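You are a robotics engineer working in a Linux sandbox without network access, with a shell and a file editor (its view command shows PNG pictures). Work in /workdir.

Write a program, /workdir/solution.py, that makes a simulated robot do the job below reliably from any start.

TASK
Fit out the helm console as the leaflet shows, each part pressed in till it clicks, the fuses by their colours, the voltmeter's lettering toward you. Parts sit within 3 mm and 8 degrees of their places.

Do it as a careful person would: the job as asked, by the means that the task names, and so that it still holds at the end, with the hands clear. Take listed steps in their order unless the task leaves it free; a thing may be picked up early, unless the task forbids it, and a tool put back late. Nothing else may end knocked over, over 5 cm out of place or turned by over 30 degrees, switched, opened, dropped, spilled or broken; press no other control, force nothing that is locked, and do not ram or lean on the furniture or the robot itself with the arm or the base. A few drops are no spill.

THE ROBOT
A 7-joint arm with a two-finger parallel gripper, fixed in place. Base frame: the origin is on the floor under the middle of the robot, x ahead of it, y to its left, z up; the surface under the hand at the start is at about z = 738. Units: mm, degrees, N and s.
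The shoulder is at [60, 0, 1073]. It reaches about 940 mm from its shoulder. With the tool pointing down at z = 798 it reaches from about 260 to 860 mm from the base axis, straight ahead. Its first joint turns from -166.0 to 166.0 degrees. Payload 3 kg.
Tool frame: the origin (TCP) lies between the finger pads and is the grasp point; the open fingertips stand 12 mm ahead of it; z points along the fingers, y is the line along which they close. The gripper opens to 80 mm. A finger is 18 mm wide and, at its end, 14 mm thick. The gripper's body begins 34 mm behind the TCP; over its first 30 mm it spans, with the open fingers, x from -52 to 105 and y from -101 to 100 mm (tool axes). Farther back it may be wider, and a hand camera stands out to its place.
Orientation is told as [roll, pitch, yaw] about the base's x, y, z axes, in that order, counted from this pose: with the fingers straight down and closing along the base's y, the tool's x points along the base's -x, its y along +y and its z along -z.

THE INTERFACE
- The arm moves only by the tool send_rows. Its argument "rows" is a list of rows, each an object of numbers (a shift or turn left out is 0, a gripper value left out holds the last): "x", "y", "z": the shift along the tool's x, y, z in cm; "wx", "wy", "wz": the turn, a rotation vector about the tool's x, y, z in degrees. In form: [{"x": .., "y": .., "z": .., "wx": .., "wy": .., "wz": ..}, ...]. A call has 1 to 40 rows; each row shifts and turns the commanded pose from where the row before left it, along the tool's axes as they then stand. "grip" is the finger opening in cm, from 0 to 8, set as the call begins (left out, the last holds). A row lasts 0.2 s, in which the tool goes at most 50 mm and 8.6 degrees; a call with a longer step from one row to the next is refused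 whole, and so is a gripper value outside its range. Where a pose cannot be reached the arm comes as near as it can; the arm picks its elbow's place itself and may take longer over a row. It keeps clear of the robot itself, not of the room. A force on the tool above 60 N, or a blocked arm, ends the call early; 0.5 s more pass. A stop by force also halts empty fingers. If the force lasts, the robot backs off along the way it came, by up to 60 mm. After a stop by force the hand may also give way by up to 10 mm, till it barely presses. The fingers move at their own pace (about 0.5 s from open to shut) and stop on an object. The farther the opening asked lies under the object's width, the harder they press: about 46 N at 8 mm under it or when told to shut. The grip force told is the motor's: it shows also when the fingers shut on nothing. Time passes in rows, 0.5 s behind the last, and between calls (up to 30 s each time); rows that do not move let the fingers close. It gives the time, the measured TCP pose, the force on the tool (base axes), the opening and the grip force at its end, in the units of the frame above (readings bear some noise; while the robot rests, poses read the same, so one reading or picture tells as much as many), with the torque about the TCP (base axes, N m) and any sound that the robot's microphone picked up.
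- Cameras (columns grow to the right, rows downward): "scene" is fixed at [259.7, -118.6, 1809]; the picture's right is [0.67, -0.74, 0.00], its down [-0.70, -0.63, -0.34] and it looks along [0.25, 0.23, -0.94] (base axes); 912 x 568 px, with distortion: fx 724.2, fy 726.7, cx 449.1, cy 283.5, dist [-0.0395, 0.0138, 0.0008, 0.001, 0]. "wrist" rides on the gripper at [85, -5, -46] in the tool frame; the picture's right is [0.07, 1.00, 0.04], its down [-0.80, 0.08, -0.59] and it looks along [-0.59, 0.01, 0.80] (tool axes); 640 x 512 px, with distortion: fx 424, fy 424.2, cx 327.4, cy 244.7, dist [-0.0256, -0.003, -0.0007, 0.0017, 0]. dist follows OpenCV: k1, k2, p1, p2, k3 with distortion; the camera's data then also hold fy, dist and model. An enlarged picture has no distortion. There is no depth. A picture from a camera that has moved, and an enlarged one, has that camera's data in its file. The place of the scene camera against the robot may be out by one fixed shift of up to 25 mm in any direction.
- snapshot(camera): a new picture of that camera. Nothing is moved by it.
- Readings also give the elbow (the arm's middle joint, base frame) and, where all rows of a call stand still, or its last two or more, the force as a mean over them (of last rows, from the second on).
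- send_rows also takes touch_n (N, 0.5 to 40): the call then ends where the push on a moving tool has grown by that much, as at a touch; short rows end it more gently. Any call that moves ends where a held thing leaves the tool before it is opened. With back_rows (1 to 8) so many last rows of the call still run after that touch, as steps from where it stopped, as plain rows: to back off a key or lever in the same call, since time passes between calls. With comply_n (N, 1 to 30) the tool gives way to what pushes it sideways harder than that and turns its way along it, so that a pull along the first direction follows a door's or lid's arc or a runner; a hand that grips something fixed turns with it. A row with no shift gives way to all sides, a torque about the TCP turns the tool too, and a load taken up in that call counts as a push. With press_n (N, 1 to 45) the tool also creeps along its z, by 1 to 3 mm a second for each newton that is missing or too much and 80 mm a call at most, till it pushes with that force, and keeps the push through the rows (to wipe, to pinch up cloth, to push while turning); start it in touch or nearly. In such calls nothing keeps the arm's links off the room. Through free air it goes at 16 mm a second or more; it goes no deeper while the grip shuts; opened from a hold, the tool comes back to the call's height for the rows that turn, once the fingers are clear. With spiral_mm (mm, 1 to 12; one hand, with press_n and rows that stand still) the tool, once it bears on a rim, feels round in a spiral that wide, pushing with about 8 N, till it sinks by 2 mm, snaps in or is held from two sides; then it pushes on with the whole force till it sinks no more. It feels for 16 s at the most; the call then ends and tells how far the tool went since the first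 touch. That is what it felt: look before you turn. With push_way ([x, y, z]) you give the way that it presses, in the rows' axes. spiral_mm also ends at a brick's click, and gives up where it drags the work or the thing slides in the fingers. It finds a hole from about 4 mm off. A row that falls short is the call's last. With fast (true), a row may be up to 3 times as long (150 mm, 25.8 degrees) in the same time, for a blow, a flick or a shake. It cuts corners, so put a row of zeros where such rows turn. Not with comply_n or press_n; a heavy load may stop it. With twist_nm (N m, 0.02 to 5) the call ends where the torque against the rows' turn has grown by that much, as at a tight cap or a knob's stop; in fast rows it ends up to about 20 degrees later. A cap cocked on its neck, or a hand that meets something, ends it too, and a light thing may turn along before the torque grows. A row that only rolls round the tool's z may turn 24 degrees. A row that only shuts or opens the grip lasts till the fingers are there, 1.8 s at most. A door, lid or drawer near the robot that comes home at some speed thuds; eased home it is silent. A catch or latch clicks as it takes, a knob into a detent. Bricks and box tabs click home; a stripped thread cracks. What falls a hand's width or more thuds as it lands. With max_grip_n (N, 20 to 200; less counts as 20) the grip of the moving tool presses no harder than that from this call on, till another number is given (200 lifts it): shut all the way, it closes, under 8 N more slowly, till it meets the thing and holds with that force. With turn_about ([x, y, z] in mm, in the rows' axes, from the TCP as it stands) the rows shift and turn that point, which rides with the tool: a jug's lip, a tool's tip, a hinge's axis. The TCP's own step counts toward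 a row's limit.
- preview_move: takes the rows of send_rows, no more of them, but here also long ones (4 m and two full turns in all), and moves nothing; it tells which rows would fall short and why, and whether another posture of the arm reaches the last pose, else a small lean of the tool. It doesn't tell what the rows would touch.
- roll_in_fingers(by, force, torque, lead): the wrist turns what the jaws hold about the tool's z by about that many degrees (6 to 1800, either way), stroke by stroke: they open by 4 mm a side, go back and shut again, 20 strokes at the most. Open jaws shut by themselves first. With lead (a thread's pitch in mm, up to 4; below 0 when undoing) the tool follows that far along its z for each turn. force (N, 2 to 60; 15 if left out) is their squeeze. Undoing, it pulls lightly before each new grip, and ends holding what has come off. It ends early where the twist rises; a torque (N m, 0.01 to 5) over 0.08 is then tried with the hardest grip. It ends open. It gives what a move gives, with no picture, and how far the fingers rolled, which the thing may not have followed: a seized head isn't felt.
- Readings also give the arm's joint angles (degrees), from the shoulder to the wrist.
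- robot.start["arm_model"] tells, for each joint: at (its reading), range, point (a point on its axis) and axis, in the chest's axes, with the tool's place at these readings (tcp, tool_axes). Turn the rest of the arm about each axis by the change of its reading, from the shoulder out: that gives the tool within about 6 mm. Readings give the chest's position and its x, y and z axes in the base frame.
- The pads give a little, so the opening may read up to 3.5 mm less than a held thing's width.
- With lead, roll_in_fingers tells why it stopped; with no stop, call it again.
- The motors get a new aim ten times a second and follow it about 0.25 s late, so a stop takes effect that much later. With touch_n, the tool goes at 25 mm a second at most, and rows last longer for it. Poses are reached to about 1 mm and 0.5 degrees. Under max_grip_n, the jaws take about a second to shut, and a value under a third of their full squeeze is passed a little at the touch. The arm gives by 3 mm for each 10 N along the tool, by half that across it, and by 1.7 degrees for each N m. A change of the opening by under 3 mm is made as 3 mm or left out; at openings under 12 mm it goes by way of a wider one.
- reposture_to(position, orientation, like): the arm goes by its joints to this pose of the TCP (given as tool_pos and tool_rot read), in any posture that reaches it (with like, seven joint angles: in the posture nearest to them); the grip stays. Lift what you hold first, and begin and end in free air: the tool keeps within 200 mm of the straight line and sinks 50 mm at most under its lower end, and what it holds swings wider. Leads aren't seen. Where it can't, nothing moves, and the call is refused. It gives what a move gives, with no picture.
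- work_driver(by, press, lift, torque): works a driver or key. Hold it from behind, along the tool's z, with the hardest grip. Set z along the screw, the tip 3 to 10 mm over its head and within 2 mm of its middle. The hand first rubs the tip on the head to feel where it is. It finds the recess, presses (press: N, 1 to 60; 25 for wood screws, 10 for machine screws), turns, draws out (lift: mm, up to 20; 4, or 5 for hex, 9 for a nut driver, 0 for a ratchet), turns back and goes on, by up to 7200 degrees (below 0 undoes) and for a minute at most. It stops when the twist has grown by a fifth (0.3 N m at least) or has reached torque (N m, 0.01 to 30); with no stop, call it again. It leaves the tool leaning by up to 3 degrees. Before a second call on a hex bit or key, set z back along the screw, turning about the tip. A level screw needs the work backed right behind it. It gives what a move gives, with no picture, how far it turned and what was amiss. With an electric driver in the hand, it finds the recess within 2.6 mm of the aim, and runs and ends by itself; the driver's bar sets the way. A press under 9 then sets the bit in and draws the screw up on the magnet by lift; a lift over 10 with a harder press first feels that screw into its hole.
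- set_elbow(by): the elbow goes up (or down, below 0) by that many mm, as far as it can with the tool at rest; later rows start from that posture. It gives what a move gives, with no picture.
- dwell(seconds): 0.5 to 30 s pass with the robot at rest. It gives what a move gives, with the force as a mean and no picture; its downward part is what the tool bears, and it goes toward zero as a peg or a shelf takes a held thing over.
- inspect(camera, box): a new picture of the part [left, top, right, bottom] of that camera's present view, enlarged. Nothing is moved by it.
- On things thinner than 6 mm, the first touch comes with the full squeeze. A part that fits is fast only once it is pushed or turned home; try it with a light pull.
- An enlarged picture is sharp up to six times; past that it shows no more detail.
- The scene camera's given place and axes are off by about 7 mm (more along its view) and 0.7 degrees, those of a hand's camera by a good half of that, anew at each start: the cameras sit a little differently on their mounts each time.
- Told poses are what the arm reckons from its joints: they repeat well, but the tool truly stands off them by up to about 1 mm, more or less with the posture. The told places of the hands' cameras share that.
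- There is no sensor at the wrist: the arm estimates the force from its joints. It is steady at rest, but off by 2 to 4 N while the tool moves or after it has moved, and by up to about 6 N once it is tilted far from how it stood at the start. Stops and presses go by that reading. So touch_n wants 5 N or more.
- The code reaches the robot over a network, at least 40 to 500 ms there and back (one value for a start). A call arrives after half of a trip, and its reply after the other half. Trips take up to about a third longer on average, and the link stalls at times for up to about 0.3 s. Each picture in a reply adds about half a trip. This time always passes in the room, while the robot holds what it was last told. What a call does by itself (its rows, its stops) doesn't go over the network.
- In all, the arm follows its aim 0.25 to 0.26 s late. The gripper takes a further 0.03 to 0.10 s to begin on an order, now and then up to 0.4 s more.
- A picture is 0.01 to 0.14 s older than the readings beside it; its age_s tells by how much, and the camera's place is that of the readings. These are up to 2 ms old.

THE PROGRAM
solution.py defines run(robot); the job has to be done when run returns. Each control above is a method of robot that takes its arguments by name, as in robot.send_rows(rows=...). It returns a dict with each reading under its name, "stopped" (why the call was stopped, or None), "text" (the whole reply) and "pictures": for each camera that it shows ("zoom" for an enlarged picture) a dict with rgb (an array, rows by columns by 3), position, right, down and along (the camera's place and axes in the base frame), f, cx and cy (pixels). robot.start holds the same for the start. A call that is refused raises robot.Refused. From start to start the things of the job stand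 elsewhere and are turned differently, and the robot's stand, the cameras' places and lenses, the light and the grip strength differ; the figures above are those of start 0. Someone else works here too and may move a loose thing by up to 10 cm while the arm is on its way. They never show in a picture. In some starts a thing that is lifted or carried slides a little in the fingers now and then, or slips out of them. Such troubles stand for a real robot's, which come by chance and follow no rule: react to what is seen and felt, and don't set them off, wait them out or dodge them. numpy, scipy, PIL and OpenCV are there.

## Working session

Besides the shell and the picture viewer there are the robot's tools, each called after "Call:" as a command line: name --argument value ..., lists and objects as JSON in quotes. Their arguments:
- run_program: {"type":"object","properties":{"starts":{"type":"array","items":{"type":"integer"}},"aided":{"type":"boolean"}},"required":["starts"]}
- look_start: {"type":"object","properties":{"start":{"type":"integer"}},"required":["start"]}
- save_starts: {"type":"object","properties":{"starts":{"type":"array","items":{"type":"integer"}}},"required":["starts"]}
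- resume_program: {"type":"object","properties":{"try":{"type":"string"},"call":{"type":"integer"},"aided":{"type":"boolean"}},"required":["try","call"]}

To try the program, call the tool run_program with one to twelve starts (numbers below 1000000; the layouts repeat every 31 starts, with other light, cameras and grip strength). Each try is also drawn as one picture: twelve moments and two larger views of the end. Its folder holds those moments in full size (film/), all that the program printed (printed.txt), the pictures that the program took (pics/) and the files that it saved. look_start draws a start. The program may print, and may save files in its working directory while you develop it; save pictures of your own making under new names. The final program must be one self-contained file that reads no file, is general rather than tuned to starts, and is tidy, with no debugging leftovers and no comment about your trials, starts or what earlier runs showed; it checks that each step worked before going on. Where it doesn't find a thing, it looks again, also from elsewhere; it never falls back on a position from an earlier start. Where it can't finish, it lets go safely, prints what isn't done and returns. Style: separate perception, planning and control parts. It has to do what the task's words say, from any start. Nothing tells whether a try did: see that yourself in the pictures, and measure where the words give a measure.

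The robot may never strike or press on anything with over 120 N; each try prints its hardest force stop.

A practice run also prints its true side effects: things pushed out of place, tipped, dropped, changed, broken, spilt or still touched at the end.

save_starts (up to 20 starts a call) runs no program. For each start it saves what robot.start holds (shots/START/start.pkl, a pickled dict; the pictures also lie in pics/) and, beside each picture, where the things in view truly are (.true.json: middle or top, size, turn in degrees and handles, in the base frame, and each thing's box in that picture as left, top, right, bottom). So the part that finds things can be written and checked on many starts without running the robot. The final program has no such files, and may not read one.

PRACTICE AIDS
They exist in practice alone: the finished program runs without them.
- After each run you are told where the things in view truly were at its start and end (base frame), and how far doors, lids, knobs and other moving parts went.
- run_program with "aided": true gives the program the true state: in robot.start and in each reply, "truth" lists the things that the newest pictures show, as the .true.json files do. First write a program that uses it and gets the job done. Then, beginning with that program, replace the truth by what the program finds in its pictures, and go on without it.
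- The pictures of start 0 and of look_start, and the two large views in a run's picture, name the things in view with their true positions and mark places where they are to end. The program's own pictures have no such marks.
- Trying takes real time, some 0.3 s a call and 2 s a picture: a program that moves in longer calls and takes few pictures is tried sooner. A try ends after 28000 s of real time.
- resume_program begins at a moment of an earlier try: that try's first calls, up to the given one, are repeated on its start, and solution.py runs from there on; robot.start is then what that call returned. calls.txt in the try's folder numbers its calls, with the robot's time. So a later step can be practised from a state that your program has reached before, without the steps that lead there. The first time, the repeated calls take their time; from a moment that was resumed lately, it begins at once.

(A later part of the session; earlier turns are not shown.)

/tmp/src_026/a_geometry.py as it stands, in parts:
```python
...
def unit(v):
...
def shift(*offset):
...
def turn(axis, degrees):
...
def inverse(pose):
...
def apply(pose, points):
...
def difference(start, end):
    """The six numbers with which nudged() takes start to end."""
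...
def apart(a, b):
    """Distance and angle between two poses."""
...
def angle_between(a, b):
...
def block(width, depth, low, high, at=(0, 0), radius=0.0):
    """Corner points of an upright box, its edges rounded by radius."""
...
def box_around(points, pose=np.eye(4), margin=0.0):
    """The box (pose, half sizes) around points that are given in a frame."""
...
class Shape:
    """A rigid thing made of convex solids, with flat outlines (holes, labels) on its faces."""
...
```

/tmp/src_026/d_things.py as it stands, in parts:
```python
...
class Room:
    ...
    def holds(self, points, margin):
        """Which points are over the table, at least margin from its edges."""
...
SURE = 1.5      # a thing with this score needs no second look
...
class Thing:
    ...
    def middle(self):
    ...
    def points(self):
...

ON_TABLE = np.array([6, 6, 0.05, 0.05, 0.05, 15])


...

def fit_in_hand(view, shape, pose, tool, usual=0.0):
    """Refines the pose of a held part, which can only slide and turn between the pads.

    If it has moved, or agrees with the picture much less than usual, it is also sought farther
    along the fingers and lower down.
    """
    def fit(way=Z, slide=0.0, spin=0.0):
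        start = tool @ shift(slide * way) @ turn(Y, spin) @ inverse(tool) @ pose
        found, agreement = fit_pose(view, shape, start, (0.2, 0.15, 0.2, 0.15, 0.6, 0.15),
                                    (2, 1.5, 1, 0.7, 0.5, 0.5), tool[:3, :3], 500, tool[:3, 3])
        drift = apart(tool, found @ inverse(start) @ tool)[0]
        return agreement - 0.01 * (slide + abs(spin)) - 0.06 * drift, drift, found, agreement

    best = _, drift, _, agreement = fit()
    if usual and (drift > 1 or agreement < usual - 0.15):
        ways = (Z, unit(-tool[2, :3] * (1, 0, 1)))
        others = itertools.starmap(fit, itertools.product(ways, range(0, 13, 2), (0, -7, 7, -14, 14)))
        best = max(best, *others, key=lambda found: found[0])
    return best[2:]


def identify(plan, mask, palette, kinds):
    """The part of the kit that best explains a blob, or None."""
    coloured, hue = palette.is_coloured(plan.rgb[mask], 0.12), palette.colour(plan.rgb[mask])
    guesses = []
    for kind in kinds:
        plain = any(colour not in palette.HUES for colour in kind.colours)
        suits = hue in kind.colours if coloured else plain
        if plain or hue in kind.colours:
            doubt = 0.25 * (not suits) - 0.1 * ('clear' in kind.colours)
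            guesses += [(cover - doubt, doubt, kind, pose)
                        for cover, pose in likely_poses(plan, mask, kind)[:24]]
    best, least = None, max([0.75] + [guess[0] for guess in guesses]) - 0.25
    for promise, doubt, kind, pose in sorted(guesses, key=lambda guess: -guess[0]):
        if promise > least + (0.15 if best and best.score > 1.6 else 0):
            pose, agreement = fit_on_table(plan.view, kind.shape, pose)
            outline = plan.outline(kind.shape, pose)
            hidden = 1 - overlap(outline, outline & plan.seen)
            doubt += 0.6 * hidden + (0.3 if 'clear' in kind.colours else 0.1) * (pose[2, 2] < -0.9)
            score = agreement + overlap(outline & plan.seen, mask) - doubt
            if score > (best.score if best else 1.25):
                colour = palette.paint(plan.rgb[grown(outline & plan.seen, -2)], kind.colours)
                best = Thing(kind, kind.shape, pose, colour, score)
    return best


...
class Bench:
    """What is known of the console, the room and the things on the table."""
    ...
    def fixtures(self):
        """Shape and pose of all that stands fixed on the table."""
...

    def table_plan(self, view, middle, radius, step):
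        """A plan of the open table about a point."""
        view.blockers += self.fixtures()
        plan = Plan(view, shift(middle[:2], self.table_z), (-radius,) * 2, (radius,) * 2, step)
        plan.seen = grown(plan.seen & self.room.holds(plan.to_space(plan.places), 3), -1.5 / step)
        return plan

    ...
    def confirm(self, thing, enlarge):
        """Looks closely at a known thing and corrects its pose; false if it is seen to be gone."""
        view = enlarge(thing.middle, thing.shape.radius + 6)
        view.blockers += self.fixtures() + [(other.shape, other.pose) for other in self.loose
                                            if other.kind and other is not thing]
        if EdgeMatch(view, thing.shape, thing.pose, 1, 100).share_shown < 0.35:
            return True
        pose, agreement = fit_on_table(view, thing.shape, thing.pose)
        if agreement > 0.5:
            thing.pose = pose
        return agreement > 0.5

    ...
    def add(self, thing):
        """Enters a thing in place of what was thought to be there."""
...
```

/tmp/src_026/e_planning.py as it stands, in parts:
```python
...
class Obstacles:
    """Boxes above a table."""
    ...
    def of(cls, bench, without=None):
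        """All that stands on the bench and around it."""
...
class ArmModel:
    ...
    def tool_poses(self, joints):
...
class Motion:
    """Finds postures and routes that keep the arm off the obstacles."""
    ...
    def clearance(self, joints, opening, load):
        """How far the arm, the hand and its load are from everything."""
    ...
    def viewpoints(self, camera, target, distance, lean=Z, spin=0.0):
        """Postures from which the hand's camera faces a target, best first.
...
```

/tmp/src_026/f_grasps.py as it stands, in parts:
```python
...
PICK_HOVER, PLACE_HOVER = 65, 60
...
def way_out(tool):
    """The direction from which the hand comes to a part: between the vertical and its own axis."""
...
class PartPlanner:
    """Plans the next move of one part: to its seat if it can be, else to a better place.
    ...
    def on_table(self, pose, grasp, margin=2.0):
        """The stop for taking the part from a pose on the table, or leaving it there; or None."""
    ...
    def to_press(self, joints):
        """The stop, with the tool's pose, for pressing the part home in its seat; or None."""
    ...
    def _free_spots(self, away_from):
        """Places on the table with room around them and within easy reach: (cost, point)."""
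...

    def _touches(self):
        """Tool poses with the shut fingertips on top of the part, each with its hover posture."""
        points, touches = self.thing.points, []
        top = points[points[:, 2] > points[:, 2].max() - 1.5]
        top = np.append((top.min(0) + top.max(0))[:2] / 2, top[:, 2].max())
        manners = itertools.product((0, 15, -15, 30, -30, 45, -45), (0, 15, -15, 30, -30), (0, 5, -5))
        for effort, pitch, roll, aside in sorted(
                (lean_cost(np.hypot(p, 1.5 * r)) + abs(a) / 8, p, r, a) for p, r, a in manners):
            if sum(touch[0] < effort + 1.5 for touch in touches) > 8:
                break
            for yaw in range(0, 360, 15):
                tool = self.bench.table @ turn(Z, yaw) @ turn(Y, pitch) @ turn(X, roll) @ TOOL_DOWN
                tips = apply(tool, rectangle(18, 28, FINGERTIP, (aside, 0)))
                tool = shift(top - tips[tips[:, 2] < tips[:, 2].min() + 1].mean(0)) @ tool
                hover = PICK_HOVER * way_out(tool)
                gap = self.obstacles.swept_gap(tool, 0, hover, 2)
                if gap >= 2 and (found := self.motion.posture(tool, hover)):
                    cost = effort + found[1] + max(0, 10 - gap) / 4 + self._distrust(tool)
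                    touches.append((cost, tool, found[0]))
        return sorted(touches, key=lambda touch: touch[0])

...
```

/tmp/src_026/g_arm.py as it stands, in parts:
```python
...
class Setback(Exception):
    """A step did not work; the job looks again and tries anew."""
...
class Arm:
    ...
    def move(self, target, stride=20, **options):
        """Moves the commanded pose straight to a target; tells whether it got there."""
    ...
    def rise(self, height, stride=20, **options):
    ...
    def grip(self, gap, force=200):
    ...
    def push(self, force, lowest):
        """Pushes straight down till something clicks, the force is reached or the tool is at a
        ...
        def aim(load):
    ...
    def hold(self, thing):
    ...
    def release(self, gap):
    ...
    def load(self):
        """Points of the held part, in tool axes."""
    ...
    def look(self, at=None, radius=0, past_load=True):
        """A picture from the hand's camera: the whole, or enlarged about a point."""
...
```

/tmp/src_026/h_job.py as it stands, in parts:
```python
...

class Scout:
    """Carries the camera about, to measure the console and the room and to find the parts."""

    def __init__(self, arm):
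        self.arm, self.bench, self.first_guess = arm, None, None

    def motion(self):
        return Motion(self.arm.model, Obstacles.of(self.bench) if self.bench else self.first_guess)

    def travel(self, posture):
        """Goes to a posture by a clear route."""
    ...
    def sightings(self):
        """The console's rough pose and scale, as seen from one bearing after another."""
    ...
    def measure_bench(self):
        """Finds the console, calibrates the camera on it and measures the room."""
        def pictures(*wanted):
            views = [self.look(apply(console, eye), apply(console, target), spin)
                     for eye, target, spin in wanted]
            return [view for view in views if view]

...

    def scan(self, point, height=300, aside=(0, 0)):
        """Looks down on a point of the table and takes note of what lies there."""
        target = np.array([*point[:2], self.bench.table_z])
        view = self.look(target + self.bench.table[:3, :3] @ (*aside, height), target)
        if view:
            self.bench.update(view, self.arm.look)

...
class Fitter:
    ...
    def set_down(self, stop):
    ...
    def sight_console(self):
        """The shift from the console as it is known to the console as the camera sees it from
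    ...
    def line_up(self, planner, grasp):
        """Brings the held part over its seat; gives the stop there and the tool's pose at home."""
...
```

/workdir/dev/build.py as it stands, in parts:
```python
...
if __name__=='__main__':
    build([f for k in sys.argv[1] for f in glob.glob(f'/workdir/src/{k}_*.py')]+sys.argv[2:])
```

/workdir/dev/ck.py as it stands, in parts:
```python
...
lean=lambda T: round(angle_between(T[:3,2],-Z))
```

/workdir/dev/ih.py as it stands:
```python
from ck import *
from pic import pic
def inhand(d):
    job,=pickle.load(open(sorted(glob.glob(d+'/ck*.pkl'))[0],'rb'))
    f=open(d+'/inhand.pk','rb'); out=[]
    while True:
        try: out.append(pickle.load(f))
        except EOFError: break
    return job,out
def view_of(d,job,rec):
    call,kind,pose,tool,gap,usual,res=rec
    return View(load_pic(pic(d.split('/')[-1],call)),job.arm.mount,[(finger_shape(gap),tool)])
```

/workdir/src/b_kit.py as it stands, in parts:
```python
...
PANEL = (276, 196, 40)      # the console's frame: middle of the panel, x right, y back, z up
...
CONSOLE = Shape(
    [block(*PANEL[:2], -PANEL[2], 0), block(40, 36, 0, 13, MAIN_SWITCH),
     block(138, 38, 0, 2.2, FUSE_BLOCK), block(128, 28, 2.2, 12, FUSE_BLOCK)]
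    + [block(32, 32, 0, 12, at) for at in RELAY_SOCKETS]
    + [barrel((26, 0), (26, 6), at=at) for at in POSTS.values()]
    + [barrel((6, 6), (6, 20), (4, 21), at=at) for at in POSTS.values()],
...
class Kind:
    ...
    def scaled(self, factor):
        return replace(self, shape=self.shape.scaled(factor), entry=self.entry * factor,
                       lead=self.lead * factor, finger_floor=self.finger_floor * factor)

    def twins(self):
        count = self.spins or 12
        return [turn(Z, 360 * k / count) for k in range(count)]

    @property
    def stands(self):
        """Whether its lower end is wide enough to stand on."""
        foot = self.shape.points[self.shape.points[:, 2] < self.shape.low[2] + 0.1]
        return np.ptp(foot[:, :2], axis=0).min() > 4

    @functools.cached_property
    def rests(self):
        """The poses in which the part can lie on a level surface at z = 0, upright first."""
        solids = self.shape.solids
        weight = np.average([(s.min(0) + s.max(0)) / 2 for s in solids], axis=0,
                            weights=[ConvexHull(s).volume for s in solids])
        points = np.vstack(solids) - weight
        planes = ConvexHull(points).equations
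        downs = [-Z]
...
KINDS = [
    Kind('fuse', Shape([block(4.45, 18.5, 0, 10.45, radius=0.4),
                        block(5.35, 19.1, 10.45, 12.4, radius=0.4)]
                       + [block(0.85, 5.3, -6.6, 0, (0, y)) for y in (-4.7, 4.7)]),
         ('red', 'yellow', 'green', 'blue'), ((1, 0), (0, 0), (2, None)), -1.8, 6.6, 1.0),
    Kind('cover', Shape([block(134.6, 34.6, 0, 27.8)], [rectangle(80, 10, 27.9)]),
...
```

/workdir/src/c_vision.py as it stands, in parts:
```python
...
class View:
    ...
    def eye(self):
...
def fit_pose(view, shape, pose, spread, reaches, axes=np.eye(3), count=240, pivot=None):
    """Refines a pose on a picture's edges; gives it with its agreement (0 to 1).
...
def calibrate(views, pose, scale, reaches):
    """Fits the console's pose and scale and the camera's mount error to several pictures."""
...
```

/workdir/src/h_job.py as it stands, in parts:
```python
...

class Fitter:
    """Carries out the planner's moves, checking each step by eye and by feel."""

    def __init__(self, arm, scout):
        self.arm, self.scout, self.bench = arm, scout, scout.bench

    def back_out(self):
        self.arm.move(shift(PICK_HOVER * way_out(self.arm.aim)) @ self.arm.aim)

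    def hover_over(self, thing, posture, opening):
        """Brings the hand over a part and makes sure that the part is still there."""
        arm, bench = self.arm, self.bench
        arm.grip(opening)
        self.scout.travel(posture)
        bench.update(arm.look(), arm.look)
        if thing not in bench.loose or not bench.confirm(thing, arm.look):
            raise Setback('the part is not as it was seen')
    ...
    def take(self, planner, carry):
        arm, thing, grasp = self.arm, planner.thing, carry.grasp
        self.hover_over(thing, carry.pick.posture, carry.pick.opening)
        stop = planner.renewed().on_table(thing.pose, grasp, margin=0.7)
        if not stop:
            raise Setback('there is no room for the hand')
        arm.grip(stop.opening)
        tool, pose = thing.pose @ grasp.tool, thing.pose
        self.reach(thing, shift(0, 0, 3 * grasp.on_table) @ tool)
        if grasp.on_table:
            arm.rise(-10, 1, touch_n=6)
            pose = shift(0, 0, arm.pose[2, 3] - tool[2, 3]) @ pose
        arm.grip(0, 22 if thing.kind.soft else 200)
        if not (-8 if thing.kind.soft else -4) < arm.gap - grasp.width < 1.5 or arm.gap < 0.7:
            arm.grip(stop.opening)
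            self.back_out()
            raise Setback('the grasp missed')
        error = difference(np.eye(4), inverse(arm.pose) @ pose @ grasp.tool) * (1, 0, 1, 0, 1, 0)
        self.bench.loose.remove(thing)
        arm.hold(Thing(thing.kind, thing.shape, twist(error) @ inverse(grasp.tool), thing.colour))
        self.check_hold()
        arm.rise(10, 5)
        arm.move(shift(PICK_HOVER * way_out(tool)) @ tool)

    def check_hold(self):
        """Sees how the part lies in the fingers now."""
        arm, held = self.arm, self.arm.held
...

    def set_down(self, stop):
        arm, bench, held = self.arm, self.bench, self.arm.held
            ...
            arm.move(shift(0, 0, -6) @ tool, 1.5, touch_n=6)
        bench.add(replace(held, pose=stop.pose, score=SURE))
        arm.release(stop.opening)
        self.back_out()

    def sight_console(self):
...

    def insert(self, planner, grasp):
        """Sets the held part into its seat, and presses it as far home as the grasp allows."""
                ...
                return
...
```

```bash
cd /workdir && python3 - <<'EOF'
import re
p='src/d_things.py'; s=open(p).read()
a=s.index('def fit_in_hand('); b=s.index('def identify(')
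s=s[:a]+'''def fit_in_hand(view, shape, pose, tool, downs):
    """Refines the pose of a held part; gives it with its agreement.

    The part may have turned between the pads, or slid along one of the downs (in tool axes).
    """
    def fit(slide=(0, 0, 0), spin=0.0, aside=(0, 0)):
        guess = tool @ shift(slide) @ turn(Y, spin) @ inverse(tool) @ pose
        found, agreement = fit_pose(view, shape, shift(view.pose[:3, :2] @ aside) @ guess, IN_HAND,
                                    (1.5, 1, 0.7, 0.5, 0.5), tool[:3, :3], 500, tool[:3, 3])
        change = np.linalg.norm(slide) + abs(spin)
        drift = apart(tool, found @ inverse(guess) @ tool)[0]
        return agreement - 0.06 * drift - 0.1 * (change > 0) - 0.005 * change, found, agreement

    fits = [fit(aside=aside) for aside in itertools.product((0, -0.8, 0.8), repeat=2)]
    fits += [fit(spin=spin) for spin in (-7, 7)]
    fits += [fit(slide * unit(down * (1, 0, 1))) for down in downs for slide in range(2, 13, 2)]
    return max(fits, key=lambda found: found[0])[1:]


'''+s[b:]
s=s.replace("ON_TABLE = np.array([6, 6, 0.05, 0.05, 0.05, 15])\n","ON_TABLE = np.array([6, 6, 0.05, 0.05, 0.05, 15])       # how far a thing's pose may be off\nIN_HAND = np.array([0.4, 0.5, 0.4, 0.4, 1, 0.4])\n")
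open(p,'w').write(s)
EOF
cat > dev/t48.py <<'EOF'
from ih import *
import time
out=[]
for d in sorted(glob.glob('/workdir/runs/026*'))[int(sys.argv[1])::2]:
    job,recs=inhand(d); kinds={k.name:k.scaled(job.bench.scale) for k in KINDS}; prev=None
    for rec in recs[:62]:
        call,kind,pose,tool,gap,usual,res=rec; v=view_of(d,job,rec); sh=kinds[kind].shape
        v.blockers+=job.bench.fixtures()
        if not usual or prev is None or prev[3]!=kind: 
            pose=pose@shift(0,0,{'rocker':-.7,'voltmeter':-1}.get(kind,0)); downs=[]; u=0
        else: pose=tool@prev[0]; u=prev[1]; downs=np.linspace(prev[2],-tool[2,:3],1+round(angle_between(prev[2],-tool[2,:3])/35))
        if kind=='boot':
            h=inverse(tool)@pose; q=inverse(h)@np.diag([1,min(1,(gap+.7)/(2*sh.high[0])),1,1])@h; sh=Shape([apply(q,s) for s in sh.solids])
        t=time.process_time()
        f,a=fit_in_hand(v,sh,pose,tool,downs)
        if a<.4: f=pose
        prev=inverse(tool)@f,max(a,.01),-tool[2,:3],kind
        out.append((d[-3:],call,kind,u,a,time.process_time()-t,difference(np.eye(4),inverse(tool)@f@inverse(pose)@tool)))
pickle.dump(out,open(f'/tmp/ih{sys.argv[1]}.pk','wb'))
EOF
cat > dev/t49.py <<'EOF'
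import pickle,numpy as np
np.set_printoptions(suppress=True,precision=1,linewidth=170)
R=sorted(sum((pickle.load(open(f'/tmp/ih{k}.pk','rb')) for k in (0,1)),[]),key=lambda r:r[:2])
big=lambda r:np.linalg.norm(r[6][:3])>1.5 or np.linalg.norm(r[6][3:])>3
for k in sorted({r[2] for r in R}):
    for first in (1,0):
        S=[r for r in R if r[2]==k and (r[3]==0)==first and r[0]!='165' and not big(r)]
        print(k,first,len(S),np.quantile([r[4] for r in S],(0,.1,.5)).round(2).tolist(),np.std([r[6] for r in S],0).round(2).tolist(),'t %.1f'%np.mean([r[5] for r in S]))
for r in R:
    if big(r) or r[4]<.5: print(*r[:3],*['%.2f'%x for x in r[3:5]],r[6])
EOF
cd dev; (OMP_NUM_THREADS=1 python3 t48.py 0 & OMP_NUM_THREADS=1 python3 t48.py 1; wait); python3 t49.py
```

```text
boot 1 27 [0.0, 0.9, 0.95] [0.21, 0.3, 0.37, 0.09, 0.38, 0.03] t 0.1
boot 0 24 [0.93, 0.94, 0.97] [0.27, 0.16, 0.41, 0.08, 0.45, 0.04] t 0.3
cover 1 11 [0.71, 0.72, 0.87] [0.2, 0.27, 0.34, 0.08, 0.19, 0.16] t 0.1
cover 0 11 [0.79, 0.79, 0.83] [0.36, 0.34, 0.34, 0.06, 0.23, 0.19] t 0.2
fuse 1 102 [0.0, 0.9, 0.95] [0.27, 0.24, 0.29, 0.23, 0.62, 0.14] t 0.2
fuse 0 93 [0.82, 0.89, 0.95] [0.17, 0.27, 0.3, 0.21, 0.54, 0.13] t 0.4
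outlet 1 9 [0.86, 0.87, 0.9] [0.16, 0.31, 0.28, 0.27, 0.26, 0.04] t 0.2
outlet 0 9 [0.85, 0.88, 0.91] [0.27, 0.32, 0.44, 0.15, 0.16, 0.02] t 0.3
relay 1 32 [0.15, 0.83, 0.89] [0.22, 0.31, 0.36, 0.2, 0.39, 0.13] t 0.2
relay 0 30 [0.8, 0.87, 0.91] [0.29, 0.32, 0.33, 0.16, 0.3, 0.12] t 0.5
rocker 1 80 [0.65, 0.78, 0.86] [0.54, 0.29, 0.38, 0.25, 0.88, 0.18] t 0.2
rocker 0 88 [0.68, 0.82, 0.91] [0.31, 0.26, 0.27, 0.14, 0.55, 0.12] t 0.4
switch grip 1 14 [0.13, 0.52, 0.95] [0.18, 0.24, 0.3, 0.16, 0.19, 0.12] t 0.2
switch grip 0 8 [0.9, 0.9, 0.94] [0.29, 0.24, 0.14, 0.11, 0.07, 0.09] t 0.3
voltmeter 1 11 [0.86, 0.87, 0.96] [0.39, 0.23, 0.31, 0.16, 0.2, 0.07] t 0.2
voltmeter 0 10 [0.93, 0.94, 0.97] [0.38, 0.21, 0.5, 0.06, 0.23, 0.21] t 0.3
163 425 relay 0.00 0.15 [ 0. -0.  0.  0. -0.  0.]
163 516 switch grip 0.00 0.13 [ 0.  0. -0. -0.  0. -0.]
163 838 rocker 0.87 0.79 [ 6.  -0.5  7.6  0.1  0.9  0.1]
164 223 fuse 0.96 0.98 [-1.6  0.   1.3  0.1  0.5 -0.1]
165 218 fuse 0.00 0.76 [-1.2 -0.3 -1.1 -0.1  1.5 -0. ]
165 606 fuse 0.81 0.88 [ 2.4 -0.3  1.9  0.   1.9  0. ]
165 753 fuse 0.00 0.73 [-1.2  0.1 -1.  -0.1  1.4  0. ]
166 313 fuse 0.00 0.00 [ 0.  0.  0. -0. -0. -0.]
166 548 boot 0.00 0.00 [-0.  0.  0.  0.  0.  0.]
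167 349 rocker 0.65 0.87 [-1.1  0.4 -1.1  0.  -0.7 -0.1]
167 573 boot 0.00 0.00 [-0. -0. -0. -0. -0. -0.]
168 665 rocker 0.89 0.87 [ 0.4 -0.1  2.8 -0.1 -0.9 -0.1]
169 820 rocker 0.89 0.93 [-0.3 -0.7 -0.3 -0.6  6.9  0.3]
170 319 fuse 0.00 0.30 [ 0.  0.  0. -0.  0.  0.]
170 864 rocker 0.87 0.85 [ 1.2 -0.   1.  -0.1 -1.3  0.2]
171 271 fuse 0.00 0.00 [ 0.  0.  0. -0.  0.  0.]
173 467 switch grip 0.00 0.48 [-0.1  0.1 -0.2  0.1 -0.  -0. ]
173 496 voltmeter 0.96 0.95 [ 0.2 -0.1  2.1 -0.2  0.1  0.1]
174 504 voltmeter 0.95 0.96 [ 0.2  0.3  3.4  0.  -0.4 -0. ]
174 672 rocker 0.93 0.90 [ 2.3 -0.3  2.8 -0.   1.5  0. ]
174 827 outlet 0.86 0.91 [-0.6 -0.1  3.9 -0.  -1.2  0. ]
```

```bash
cd /workdir && sed -i 's/return agreement - 0.06 \* drift - 0.1 \* (change > 0) - 0.005 \* change, found, agreement/return agreement - 0.1 * drift ** 2 - 0.16 * (change > 0) - 0.004 * change, found, agreement/' src/d_things.py && cd dev && (OMP_NUM_THREADS=1 python3 t48.py 0 & OMP_NUM_THREADS=1 python3 t48.py 1; wait); python3 t49.py | tail -n +17
```

```text
163 425 relay 0.00 0.15 [ 0. -0.  0.  0. -0.  0.]
163 516 switch grip 0.00 0.13 [ 0.  0. -0. -0.  0. -0.]
163 838 rocker 0.87 0.79 [ 6.  -0.5  7.6  0.1  0.9  0.1]
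165 218 fuse 0.00 0.76 [-1.2 -0.3 -1.1 -0.   1.5 -0. ]
165 606 fuse 0.81 0.86 [ 2.7 -0.2  2.   0.   0.4  0. ]
166 313 fuse 0.00 0.00 [ 0.  0.  0. -0. -0. -0.]
166 548 boot 0.00 0.00 [-0.  0.  0.  0.  0.  0.]
167 349 rocker 0.65 0.87 [-1.1  0.4 -1.1  0.  -0.7 -0.1]
167 573 boot 0.00 0.00 [-0. -0. -0. -0. -0. -0.]
168 217 fuse 0.62 0.98 [ 0.   0.4  1.6 -0.1  0.8 -0. ]
168 665 rocker 0.89 0.87 [ 0.4 -0.1  2.8 -0.1 -0.9 -0.1]
169 820 rocker 0.88 0.93 [-0.3 -0.6 -0.3 -0.6  6.9  0.2]
170 319 fuse 0.00 0.30 [ 0.  0.  0. -0.  0.  0.]
170 864 rocker 0.87 0.86 [ 0.1 -0.2  2.4 -0.2 -0.6  0.2]
171 271 fuse 0.00 0.00 [ 0.  0.  0. -0.  0.  0.]
173 467 switch grip 0.00 0.48 [-0.1  0.1 -0.2  0.1 -0.  -0. ]
173 496 voltmeter 0.95 0.95 [ 0.3 -0.1  2.  -0.2  0.1  0.1]
174 504 voltmeter 0.95 0.96 [ 0.2  0.3  3.4  0.  -0.4 -0. ]
174 672 rocker 0.93 0.90 [ 2.3 -0.3  2.8 -0.   1.5  0. ]
174 827 outlet 0.86 0.91 [-0.6 -0.1  3.9 -0.  -1.2  0. ]
```

```bash
cd /workdir && python3 dev/fd2.py 026 fuse | cut -c1-100
```

```text
163[102]fuse L35 p3.1 e6.8 t5.1/2 @15 3.6 none 1.9/18
163[111]fuse press 4.9/1 @15 4.5 SNAP 4.5<-5.2/12
163[161]fuse L36 p2.6 e6.8 5.3/8 @15 4.3 none 1.8/29
163[168]fuse press 4.9/1 @15 5.3 SNAP 2.6<-5.2/26
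163[221]fuse L35 p3.1 e6.8 t5.5/4 @15 3.8 none 2.3/17
163[230]fuse press 5.1/2 @15 3.7 SNAP 3.7<-4.6/12
163[280]fuse L36 p2.6 e6.8 t5.9/4 @15 5.0 none 2.6/27
163[290]fuse press 5.6/2 @15 5.7 SNAP 2.5<-5.7/25
163[345]fuse L36 p3.1 e6.8 5.3/7 @15 4.6 none 2.4/29
163[353]fuse press 5.3/0 @15 5.3 SNAP 2.2<-4.9/25
164[99]fuse L53 p3.6 e6.9 t7.0/2 @15 6.4 SNAP 2.5<-4.0/34
164[151]fuse L36 p2.6 e6.9 t5.4/-1 @15 4.3 none 2.7/39
164[163]fuse press 5.2/1 @15 5.3 SNAP 2.8<-5.2/23
164[223]fuse L58 p2.6 e6.9 t6.3/2 @15 6.2 SNAP 1.7<-4.8/34
164[275]fuse L35 p2.6 e6.9 t5.2/-2 @15 4.1 none 1.4/26
164[288]fuse press 4.8/1 @15 5.0 SNAP 3.6<-4.9/21
164[320]fuse L53 p2.6 e6.9 t6.3/1 @15 5.9 SNAP 1.9<-2.3/22
165[101]fuse L35 p2.9 e6.4 t6.3/0 @15 6.2 none -0.2/35
165[113]fuse press 6.1/2 @15 None none -4.9/2
165[124]fuse press 6.2/2 @15 None none -5.2/2
165[244]fuse L35 p2.9 e6.4 t6.7/2 @15 6.2 none 0.6/29
165[255]fuse press 5.6/2 @15 -1.6 none -2.4/51
165[277]fuse press 5.0/1 @15 -1.6 none -2.0/59
165[558]fuse L35 p2.9 e6.4 t6.8/0 @15 6.8 none 1.0/34
165[572]fuse press 5.1/1 @15 12.3 SNAP 5.6<-7.9/23
165[609]fuse L50 p0.0 e6.4 t5.8/0 @15 5.4 none -3.8/21
165[622]fuse press 6.3/1 @15 -1.5 none -2.3/51
165[647]fuse press 5.4/1 @15 -2.2 none -2.4/56
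165[779]fuse L34 p2.9 e6.4 t6.8/0 @15 6.7 none 5.4/44
165[795]fuse L33 p2.9 e6.4 t6.5/0 @15 6.5 none 5.8/42
165[813]fuse L32 p2.9 e6.4 t6.9/-0 @15 6.7 none 6.5/44
165[851]fuse L36 p2.9 e6.4 t5.0/1 @15 4.6 none 4.0/42
165[874]fuse press 5.5/1 @15 4.3 SNAP 1.5<-4.3/15
166[103]fuse L36 p2.9 e6.5 t6.0/1 @15 4.2 none 2.7/38
166[116]fuse press 5.3/2 @15 5.2 SNAP 3.0<-4.8/33
166[171]fuse L35 p2.4 e6.5 t5.7/2 @15 5.7 SNAP 1.7<-1.7/28
166[220]fuse L47 p2.4 e6.5 t5.9/2 @15 5.7 SNAP 0.6<-1.9/29
166[273]fuse L35 p2.9 e6.5 t6.2/-0 @15 5.5 none 2.4/18
166[283]fuse press 4.8/1 @15 4.8 SNAP 3.3<-4.6/38
166[339]fuse L38 p2.4 e6.5 t6.1/2 @15 4.9 SNAP 0.2<-2.9/17
167[98]fuse L53 p2.5 e6.7 t5.4/2 @15 4.7 SNAP 2.3<-4.6/18
167[146]fuse L36 p2.5 e6.7 t5.4/2 @15 3.6 none 2.8/17
167[156]fuse press 5.1/1 @15 5.3 SNAP 2.6<-5.2/22
167[188]fuse L60 p2.5 e6.7 t5.8/-2 @15 5.2 SNAP 0.8<-2.6/16
167[234]fuse L35 p2.5 e6.7 t5.3/2 @15 5.2 none 2.6/19
167[245]fuse press 5.8/0 @15 5.8 SNAP 3.6<-5.8/25
167[299]fuse L38 p2.5 e6.7 t6.4/2 @15 5.8 none 2.1/40
167[318]fuse press 5.1/0 @15 5.2 SNAP 3.9<-5.2/22
168[78]fuse L35 p2.8 e6.3 t6.2/1 @15 4.7 none 2.9/18
168[88]fuse press 5.4/0 @15 5.5 SNAP 2.4<-5.3/22
168[122]fuse L1 p0.0 e6.3 t5.9/0 @15 4.9 SNAP 0.2<-3.1/26
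168[174]fuse L36 p2.8 e6.3 t6.8/-1 @15 4.9 none 2.1/26
168[185]fuse press 5.5/-1 @15 5.5 SNAP 1.7<-4.8/24
168[217]fuse L0 p0.0 e6.3 t8.4/0 @15 5.5 SNAP 1.7<-5.0/19
168[266]fuse L38 p2.4 e6.3 t5.5/-1 @15 3.7 none 2.4/31
168[280]fuse press 5.2/-1 @15 5.4 SNAP 2.5<-5.3/24
169[89]fuse L1 p0.0 e6.8 t7.4/-2 @15 5.1 none 3.9/42
169[105]fuse press 5.3/-0 @15 5.1 SNAP 1.4<-5.0/27
169[158]fuse L36 p2.6 e6.8 t6.0/-1 @15 5.2 none 2.5/23
169[172]fuse press 5.3/-1 @15 5.6 SNAP 3.7<-5.4/31
169[209]fuse L59 p2.6 e6.8 t6.8/-1 @15 5.0 none 4.7/41
169[227]fuse press 5.7/-0 @15 5.5 SNAP 2.7<-5.4/28
169[281]fuse L59 p2.6 e6.8 t6.4/0 @15 5.9 SNAP 1.8<-3.7/18
169[314]fuse L48 p2.6 e6.8 t6.4/1 @15 5.2 SNAP 1.0<-1.3/27
170[101]fuse L35 p2.8 e6.3 t6.5/2 @15 4.1 none 2.7/23
170[111]fuse press 5.0/-0 @15 None SNAP 2.9<-4.5/9
170[161]fuse L35 p2.8 e6.3 t6.8/3 @15 5.3 none 2.5/24
170[175]fuse press 4.9/-0 @15 None SNAP 3.5<-5.1/10
170[224]fuse L36 p2.8 e6.3 t6.6/3 @15 5.0 none 2.6/19
170[233]fuse press 5.7/0 @15 None SNAP 3.4<-5.7/11
170[283]fuse L35 p2.8 e6.3 t6.4/2 @15 4.5 none 2.1/24
170[294]fuse press 5.2/-1 @15 None SNAP 3.5<-5.2/10
170[344]fuse L39 p2.4 e6.3 t6.5/4 @15 4.8 none 2.0/25
170[356]fuse press 5.6/0 @15 4.2 SNAP 4.2<-5.7/11
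171[100]fuse L35 p2.8 e6.3 t6.2/-0 @15 5.7 none 3.2/42
171[119]fuse press 5.8/1 @15 5.5 SNAP 3.0<-5.1/32
171[155]fuse L43 p2.4 e6.3 t5.9/2 @15 5.4 none 2.0/41
171[172]fuse press 5.3/2 @15 5.4 SNAP 3.5<-5.2/34
171[227]fuse L35 p2.8 e6.3 t6.3/1 @15 5.2 none 2.9/29
171[243]fuse press 5.6/0 @15 5.4 SNAP 2.8<-5.2/28
171[296]fuse L35 p2.8 e6.3 t6.1/1 @15 4.0 none 2.5/26
171[315]fuse press 5.5/1 @15 5.3 SNAP 3.3<-5.2/29
171[369]fuse L38 p2.4 e6.3 t5.6/-2 @15 4.0 none 2.0/29
171[382]fuse press 5.2/-0 @15 5.3 SNAP 3.5<-5.1/31
172[101]fuse L35 p2.9 e6.4 t6.6/3 @15 5.1 none 3.2/25
172[112]fuse press 5.7/-0 @15 5.9 SNAP 0.6<-4.4/31
172[166]fuse L36 p2.9 e6.4 t6.1/4 @15 4.6 none 2.9/19
172[176]fuse press 5.1/1 @15 4.8 SNAP 1.1<-4.1/17
172[228]fuse L36 p2.9 e6.4 t5.9/3 @15 3.2 none 2.7/15
172[237]fuse press 5.3/0 @15 4.9 SNAP 1.1<-4.2/16
172[288]fuse L35 p2.9 e6.4 t6.1/4 @15 4.7 none 3.0/21
172[298]fuse press 5.3/0 @15 4.4 SNAP 0.8<-3.9/22
172[349]fuse L38 p2.4 e6.4 t6.3/4 @15 3.8 SNAP 0.5<-3.6/18
173[100]fuse L36 p2.8 e6.3 5.2/8 @15 3.7 none 1.8/22
173[107]fuse press 5.3/2 @15 5.6 SNAP 3.8<-5.6/17
173[158]fuse L36 p2.8 e6.3 4.9/7 @15 2.2 none 2.2/16
173[165]fuse press 5.0/1 @15 5.8 SNAP 3.0<-5.7/16
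173[196]fuse L35 p2.8 e6.3 t4.9/2 @15 3.4 none 2.9/16
173[207]fuse press 5.5/1 @15 5.4 SNAP 3.2<-5.4/16
173[257]fuse L34 p2.8 e6.3 t5.3/1 @15 2.9 none 2.9/15
173[267]fuse press 5.5/1 @15 4.2 SNAP 4.2<-5.6/12
173[317]fuse L38 p2.4 e6.3 t4.9/1 @15 3.0 SNAP 0.9<-3.0/13
174[99]fuse L36 p3.1 e6.9 t5.3/2 @15 4.5 none 1.9/16
174[110]fuse press 4.6/0 @15 4.7 SNAP 3.2<-4.7/18
174[161]fuse L36 p2.6 e6.9 t5.1/1 @15 4.7 none 1.5/16
174[171]fuse press 5.5/-2 @15 5.6 SNAP 3.7<-5.5/20
174[224]fuse L36 p3.1 e6.9 t5.7/2 @15 4.7 none 3.0/16
174[234]fuse press 5.0/-0 @15 5.4 SNAP 2.2<-5.2/23
174[268]fuse L36 p2.6 e6.9 t5.6/2 @15 4.9 none 2.9/25
174[279]fuse press 5.2/1 @15 5.3 SNAP 2.4<-5.1/23
174[344]fuse L36 p3.1 e6.9 t5.4/2 @15 4.9 none 3.3/19
174[356]fuse press 5.6/-0 @15 5.2 SNAP 2.4<-5.1/20
```

```bash
cd /workdir && python3 - <<'EOF'
def sub(p,a,b):
    s=open(p).read(); assert s.count(a)==1,(p,a,s.count(a)); open(p,'w').write(s.replace(a,b))
def span(p,a,b,new):
    s=open(p).read(); i=s.index(a); j=s.index(b,i) if b else len(s); open(p,'w').write(s[:i]+new+s[j:])
D,F,G,H='src/d_things.py','src/f_grasps.py','src/g_arm.py','src/h_job.py'
sub(D,"for spin in (-7, 7)]","for spin in (-14, -7, 7, 14)]")
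sub(D,'''def identify(plan''','''def squeezed(held, gap):
    """The shape of a soft part between the fingers."""
    width = np.ptp(held.points[:, 1])
    squash = inverse(held.pose) @ np.diag([1, min(1, (gap + 0.7) / width), 1, 1]) @ held.pose
    return Shape([apply(squash, solid) for solid in held.shape.solids])


def identify(plan''')
sub(D,'''    def table_plan(self''','''    def blockers(self, without=None):
        """Shape and pose of the fixtures and of the loose things whose shapes are known."""
        return self.fixtures() + [(thing.shape, thing.pose) for thing in self.loose
                                  if thing.kind and thing is not without]

    def table_plan(self''')
sub(D,'''        view.blockers += self.fixtures() + [(other.shape, other.pose) for other in self.loose
                                            if other.kind and other is not thing]
''','''        view.blockers += self.blockers(without=thing)
''')
sub(F,'''    def _touches(self):''','''    def put_aside(self, grasp):
        """The stop for leaving the part on a free spot, tilted as it was found; or None."""
        foot = shift(self.thing.middle[:2], self.thing.points[:, 2].min())
        stops = (self.on_table(shift(spot) @ turn(Z, yaw) @ inverse(foot) @ self.thing.pose, grasp, 4)
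                 for _, spot in self._free_spots(()) for yaw in range(0, 360, 20))
        return min(itertools.islice(filter(None, stops), 20), key=lambda s: s.cost, default=None)

    def _touches(self):''')
span(H,"        def pictures(*wanted):","    def scan(self",'''        def pictures(wanted):
            views = [self.look(apply(console, eye), apply(console, target), spin)
                     for eye, target, spin in wanted]
            return [view for view in views if view]

        for console, scale in self.sightings():
            views = []
            for wanted, reaches in ((HIGH_VIEWS, (24, 20, 16, 12, 10, 8, 6, 4, 3, 2, 1, 1)),
                                    (LOW_VIEWS, (4, 3, 2, 2, 1.5, 1, 1))):
                self.first_guess = Obstacles(console[2, 3] - PANEL[2], [
                    box_around(CONSOLE.points * scale, console),
                    box_around(block(700, 300, -PANEL[2], 220, (0, 340)), console)])
                views += pictures(wanted)
                if len(views) < 3:
                    break
                console, scale, mount, agreement = calibrate(views, console, scale, reaches)
                if agreement < 0.62:
                    break
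                self.arm.mount = mount
            else:
                self.bench = Bench(console, scale, views + pictures(ROOM_VIEWS))
                return
        raise Setback('the console was not found')

''')
sub(H,'''class Scout:''','''# Eye and target in the console's frame, and the camera's spin
HIGH_VIEWS = [((0, -40, 400), (0, 0, 0), 0), ((-40, -40, 330), (0, 0, 0), -80),
              ((-70, -70, 190), (-20, 0, 0), -35), ((70, -70, 190), (20, 0, 0), 35),
              ((40, -40, 330), (0, 0, 0), 80)]
LOW_VIEWS = [((130, 0, 80), (-30, 0, 0), 90), ((0, -150, 80), (0, 10, 0), 0),
             ((-130, 0, 80), (30, 0, 0), -90)]
ROOM_VIEWS = [((-60, -120, 420), (-420, 0, -40), 0), ((0, -120, 400), (0, 260, 20), 0),
              ((60, -120, 420), (380, 0, -40), 0)]


class Scout:''')
EOF
cat > dev/t50.py <<'EOF'
from ck import *
for d in sorted(glob.glob('/workdir/runs/02[56]*')):
    job,=pickle.load(open(sorted(glob.glob(d+'/ck*.pkl'))[0],'rb'))
    c,s=job.bench.console,job.bench.scale
    ob=Obstacles(c[2, 3] - PANEL[2], [box_around(CONSOLE.points * s, c),box_around(block(700, 300, -PANEL[2], 220, (0, 340)), c)])
    m=Motion(job.arm.model,ob); real=Motion(job.arm.model,Obstacles.of(job.bench)); o=[]
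    for e,t,sp in LOW_VIEWS:
        e,t=apply(c,e),apply(c,t)
        q=next(m.viewpoints(job.arm.camera,t,np.linalg.norm(e-t),e-t,sp),None)
        if q is None: o.append(None); continue
        T=job.arm.model.tool_poses(q)[0]
        o.append((lean(T),lean(T@job.arm.camera),apply(inverse(c),T[:3,3]).round().astype(int).tolist(),round(real.clearance(q,80,np.zeros((0,3))))))
    print(d[-3:],o)
EOF
cd dev; python3 t50.py
```

```text
157 [(32, 63, [28, 6, 89], 30), (32, 63, [12, -49, 88], 30), (35, 65, [-31, -33, 81], 30)]
158 [(33, 63, [40, -18, 80], 30), None, (29, 63, [-38, 6, 83], 30)]
159 [(32, 63, [29, -18, 85], 30), (31, 63, [-12, -48, 86], 30), (31, 63, [-28, 7, 87], 30)]
160 [(27, 63, [33, -5, 80], 30), (27, 63, [1, -53, 80], 30), (28, 63, [-33, -6, 80], 30)]
161 [(31, 63, [27, -2, 84], 30), (31, 63, [4, -47, 84], 30), (30, 63, [-27, -10, 83], 30)]
162 [(29, 58, [19, 10, 77], 30), None, (26, 62, [-25, 7, 74], 30)]
163 [(31, 63, [23, -2, 85], 30), (31, 63, [4, -43, 85], 30), (30, 63, [-23, -9, 85], 30)]
164 [(31, 52, [18, -28, 81], 30), None, (29, 63, [-35, 5, 74], 30)]
165 [(34, 63, [34, -12, 88], 30), (32, 63, [-7, -54, 89], 30), (31, 63, [-34, 1, 89], 30)]
166 [(33, 63, [20, 13, 88], 30), (34, 63, [19, -41, 87], 30), (34, 63, [-22, -25, 85], 30)]
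167 [(33, 63, [28, -13, 81], 30), (32, 63, [-7, -48, 82], 30), (34, 64, [-28, -14, 81], 30)]
168 [(29, 63, [29, -2, 82], 30), (30, 63, [3, -49, 82], 30), (32, 63, [-29, -9, 81], 30)]
169 [(28, 63, [24, 6, 84], 30), (28, 63, [12, -44, 83], 30), (29, 63, [-25, -18, 81], 30)]
170 [(28, 61, [25, 9, 76], 30), None, (30, 59, [-21, 9, 78], 30)]
171 [(26, 58, [22, 5, 80], 30), None, (26, 62, [-29, 12, 75], 30)]
172 [(33, 63, [34, 1, 85], 30), (33, 63, [7, -55, 84], 30), (33, 63, [-35, -13, 83], 30)]
173 [(28, 63, [26, 4, 79], 30), (29, 63, [9, -47, 79], 30), (30, 63, [-27, -13, 78], 30)]
174 [(25, 53, [12, -6, 87], 30), (29, 63, [-26, -51, 70], 30), (28, 63, [-30, 22, 72], 30)]
```

```bash
cd /workdir && cat > dev/ed.py <<'EOF'
def sub(p,a,b):
    s=open(p).read(); assert s.count(a)==1,(p,a,s.count(a)); open(p,'w').write(s.replace(a,b))
def span(p,a,b,new):
    s=open(p).read(); assert s.count(a)==1,(p,a,s.count(a)); i=s.index(a); j=s.index(b,i) if b else len(s); open(p,'w').write(s[:i]+new+s[j:])
A,B,C,D,E,F,G,H=['/workdir/src/'+n+'.py' for n in 'a_geometry b_kit c_vision d_things e_planning f_grasps g_arm h_job'.split()]
EOF
cd dev; python3 - <<'EOF'
from ed import *
sub(H,'''class Fitter:
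    """Carries out the planner's moves, checking each step by eye and by feel."""

    def __init__(self, arm, scout):
        self.arm, self.scout, self.bench = arm, scout, scout.bench

    def back_out(self):
        self.arm.move(shift(PICK_HOVER * way_out(self.arm.aim)) @ self.arm.aim)
''','''# Where a part is tapped down about the aim to find its seat, nearest first
TAP_SPOTS = sorted(((1.8 * x, 1.8 * y) for x, y in itertools.product(range(-2, 3), repeat=2)
                    if abs(x) + abs(y) <= 2), key=lambda spot: (np.hypot(*spot), abs(spot[1])))


class Fitter:
    """Carries out the planner's moves, checking each step by eye and by feel."""

    def __init__(self, arm, scout):
        self.arm, self.scout, self.bench = arm, scout, scout.bench
        self.down = None        # gravity in tool axes when the held part was last seen

    def back_out(self):
        self.arm.move(shift(PICK_HOVER * way_out(self.arm.aim)) @ self.arm.aim)

    def let_go(self, opening):
        """Releases the held part, backs out and makes sure that it has stayed behind."""
        arm, held = self.arm, self.arm.held
        arm.release(opening)
        self.back_out()
        arm.grip(0, held.kind.squeeze)
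        if arm.gap > 1:
            arm.hold(held)
            raise Setback('the part has clung to the fingers')
''')
sub(H,"arm.grip(0, 22 if thing.kind.soft else 200)","arm.grip(0, thing.kind.squeeze)")
sub(B,'''    @property
    def stands(self):''','''    @property
    def squeeze(self):
        """The force with which the fingers may hold it."""
        return 22 if self.soft else 200

    @property
    def stands(self):''')
sub(H,'''        self.check_hold()
        arm.rise(10, 5)''','''        self.down = None
        self.check_hold()
        arm.rise(10, 5)''')
span(H,"    def check_hold(self):","    def set_down(",'''    def feel_hold(self):
        if not self.arm.holds():
            raise Setback('the part slipped out of the fingers')

    def check_hold(self):
        """Sees how the part lies in the fingers now."""
        arm, held, down = self.arm, self.arm.held, -self.arm.pose[2, :3]
        self.feel_hold()
        view = arm.look(apply(arm.pose, held.middle), held.shape.radius + 5, past_load=False)
        view.blockers += self.bench.blockers()
        shape = squeezed(held, arm.gap) if held.kind.soft else held.shape
        downs = () if self.down is None else np.linspace(self.down, down, 3)
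        pose, agreement = fit_in_hand(view, shape, arm.pose @ held.pose, arm.pose, downs)
        self.down = down
        if agreement > 0.5:
            held.pose = inverse(arm.pose) @ pose

''')
sub(H,'''        bench.add(replace(held, pose=stop.pose, score=SURE))
        arm.release(stop.opening)
        self.back_out()
''','''        self.feel_hold()
        self.let_go(stop.opening)
        bench.add(replace(held, pose=stop.pose, score=SURE))
''')
span(H,"    def insert(self, planner, grasp):","# =====",'''    def tap(self, home, proud):
        """Lowers the held part onto its seat; gives how far over home it comes to bear."""
        arm, kind, clicks = self.arm, self.arm.held.kind, self.arm.clicks
        arm.move(shift(0, 0, arm.aim[2, 3] - home[2, 3]) @ home, 5)
        if arm.move(shift(0, 0, kind.entry + 6) @ home, 5, touch_n=9):
            arm.move(shift(0, 0, proud - 1) @ home, 1.5, touch_n=7)
        self.feel_hold()
        if arm.clicks == clicks:
            arm.push(13, home[2, 3] + kind.entry - kind.lead - 0.5)
        return 0 if arm.clicks > clicks else arm.pose[2, 3] - home[2, 3]

    def feel_in(self, stop, home):
        """Taps about with the held part till it sinks below its seat's rim; gives the tool's pose
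        at home, as it was felt."""
        kind, heights = self.arm.held.kind, []
        homes = [shift(stop.pose[:3, :2] @ spot) @ home for spot in TAP_SPOTS]
        for home in homes:
            heights.append(self.tap(home, stop.proud))
            rim = sorted(heights)[-2] if len(heights) > 2 else kind.entry
            if heights[-1] < rim - kind.lead:
                return shift(0, 0, rim - kind.entry) @ home
            self.arm.rise(kind.entry, 5)
            if min(heights) < rim - kind.lead:
                break
        home = shift(0, 0, rim - kind.entry) @ homes[np.argmin(heights)]
        if self.tap(home, stop.proud) < kind.entry - 0.6 * kind.lead:
            return home
        self.arm.move(shift(0, 0, PLACE_HOVER) @ home, 5)
        raise Setback('the part does not enter its seat')

    def insert(self, planner, grasp):
        """Sets the held part into its seat, and presses it as far home as the grasp allows."""
        arm, held, clicks = self.arm, self.arm.held, self.arm.clicks
        stop, home = self.line_up(planner, grasp)
        home = self.feel_in(stop, home)
        if arm.clicks == clicks:
            arm.push(46, home[2, 3] + (stop.proud + 0.4 if stop.proud else -2.5))
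        self.let_go(stop.opening)
        planner.seat.part, planner.seat.done = replace(held, pose=stop.pose), arm.clicks > clicks

    def press(self, seat):
        """Presses a part home from straight above.

        A part that cannot stand by itself is taken by its sides, which keeps it upright; the
        others are pressed with the shut fingertips.
        """
        arm, kind = self.arm, seat.kind
        stop = PartPlanner(arm.model, self.bench, seat.part, seat).to_press(arm.joints)
        if not stop:
            raise Setback('there is no room to press')
        arm.grip(stop.opening)
        self.scout.travel(stop.posture)
        home, clicks = self.sight_console() @ stop.pose, arm.clicks
        arm.move(shift(0, 0, kind.entry + (4 if kind.stands else -1)) @ home, 4, touch_n=8)
        if not kind.stands:
            arm.grip(0, 20)
            arm.grip(0)
        arm.move(shift(0, 0, -2) @ home, 1.5, touch_n=7)
        is_there = arm.pose[2, 3] > home[2, 3] - 1.5 if kind.stands else arm.gap > stop.opening / 3
        if arm.clicks == clicks and (is_there or kind.stands):
            arm.push(52, home[2, 3] - 3)
        arm.grip(stop.opening)
        self.back_out()
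        seat.done = arm.clicks > clicks


''')
EOF
cd ..; python3 dev/fd2.py 026 | grep -v fuse | grep -E "press|none" | cut -c1-90
```

```text
163[571]boot L28 p0.0 e15.8 t4.5/1 @15 4.3 none -2.6/27
163[586]boot press 21.1/1 @15 4.3 SNAP 3.0<-4.2/30
163[841]rocker L50 p0.0 e26.3 0.6/2 @15 None none -6.0/2
163[849]rocker press 30.3/1 @15 1.8 SNAP 0.5<-1.5/16
164[433]relay L51 p0.0 e11.3 t9.5/-2 @15 5.7 none -0.7/42
164[459]relay press 16.1/0 @15 6.1 SNAP 0.0<-3.6/35
164[819]rocker L57 p4.0 e26.7 3.0/-3 @15 None none 3.0/-2
164[824]rocker press 30.7/1 @15 1.2 SNAP 0.0<-1.2/15
166[576]boot L7 p0.0 e15.0 t14.5/1 @15 14.6 none 14.4/16
166[586]boot L7 p0.0 e15.0 t14.5/2 @15 14.5 none 14.5/25
169[582]rocker L58 p0.0 e26.2 0.5/2 @15 None none -2.6/5
169[590]rocker press 30.3/-0 @15 2.1 SNAP 1.0<-2.1/14
169[637]rocker L52 p0.0 e26.2 t27.7/1 @15 27.5 none 27.5/15
169[650]rocker L52 p0.0 e26.2 t21.9/0 @15 21.6 none 20.5/51
169[676]rocker press 30.4/-0 @15 22.7 none 22.5/49
169[705]rocker press 30.1/0 @15 22.6 none 22.4/58
169[2526]rocker L52 p0.0 e26.2 t25.3/1 @15 3.1 none 2.6/50
169[2548]rocker press 29.8/1 @15 2.0 SNAP 1.0<-1.8/32
171[576]boot L0 p0.0 e14.6 t14.3/1 @15 14.3 none 14.3/17
171[587]boot L1 p0.0 e14.6 t14.6/1 @15 14.4 none 14.3/24
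172[613]rocker L51 p0.0 e24.5 -0.1/-2 @15 None none -4.0/-1
172[621]rocker press 29.1/-1 @15 0.5 SNAP -0.8<-0.4/34
174[794]rocker L51 p0.0 e26.5 -1.3/1 @15 None none -3.2/2
174[801]rocker press 30.1/-2 @15 None SNAP 0.1<-1.1/7
```

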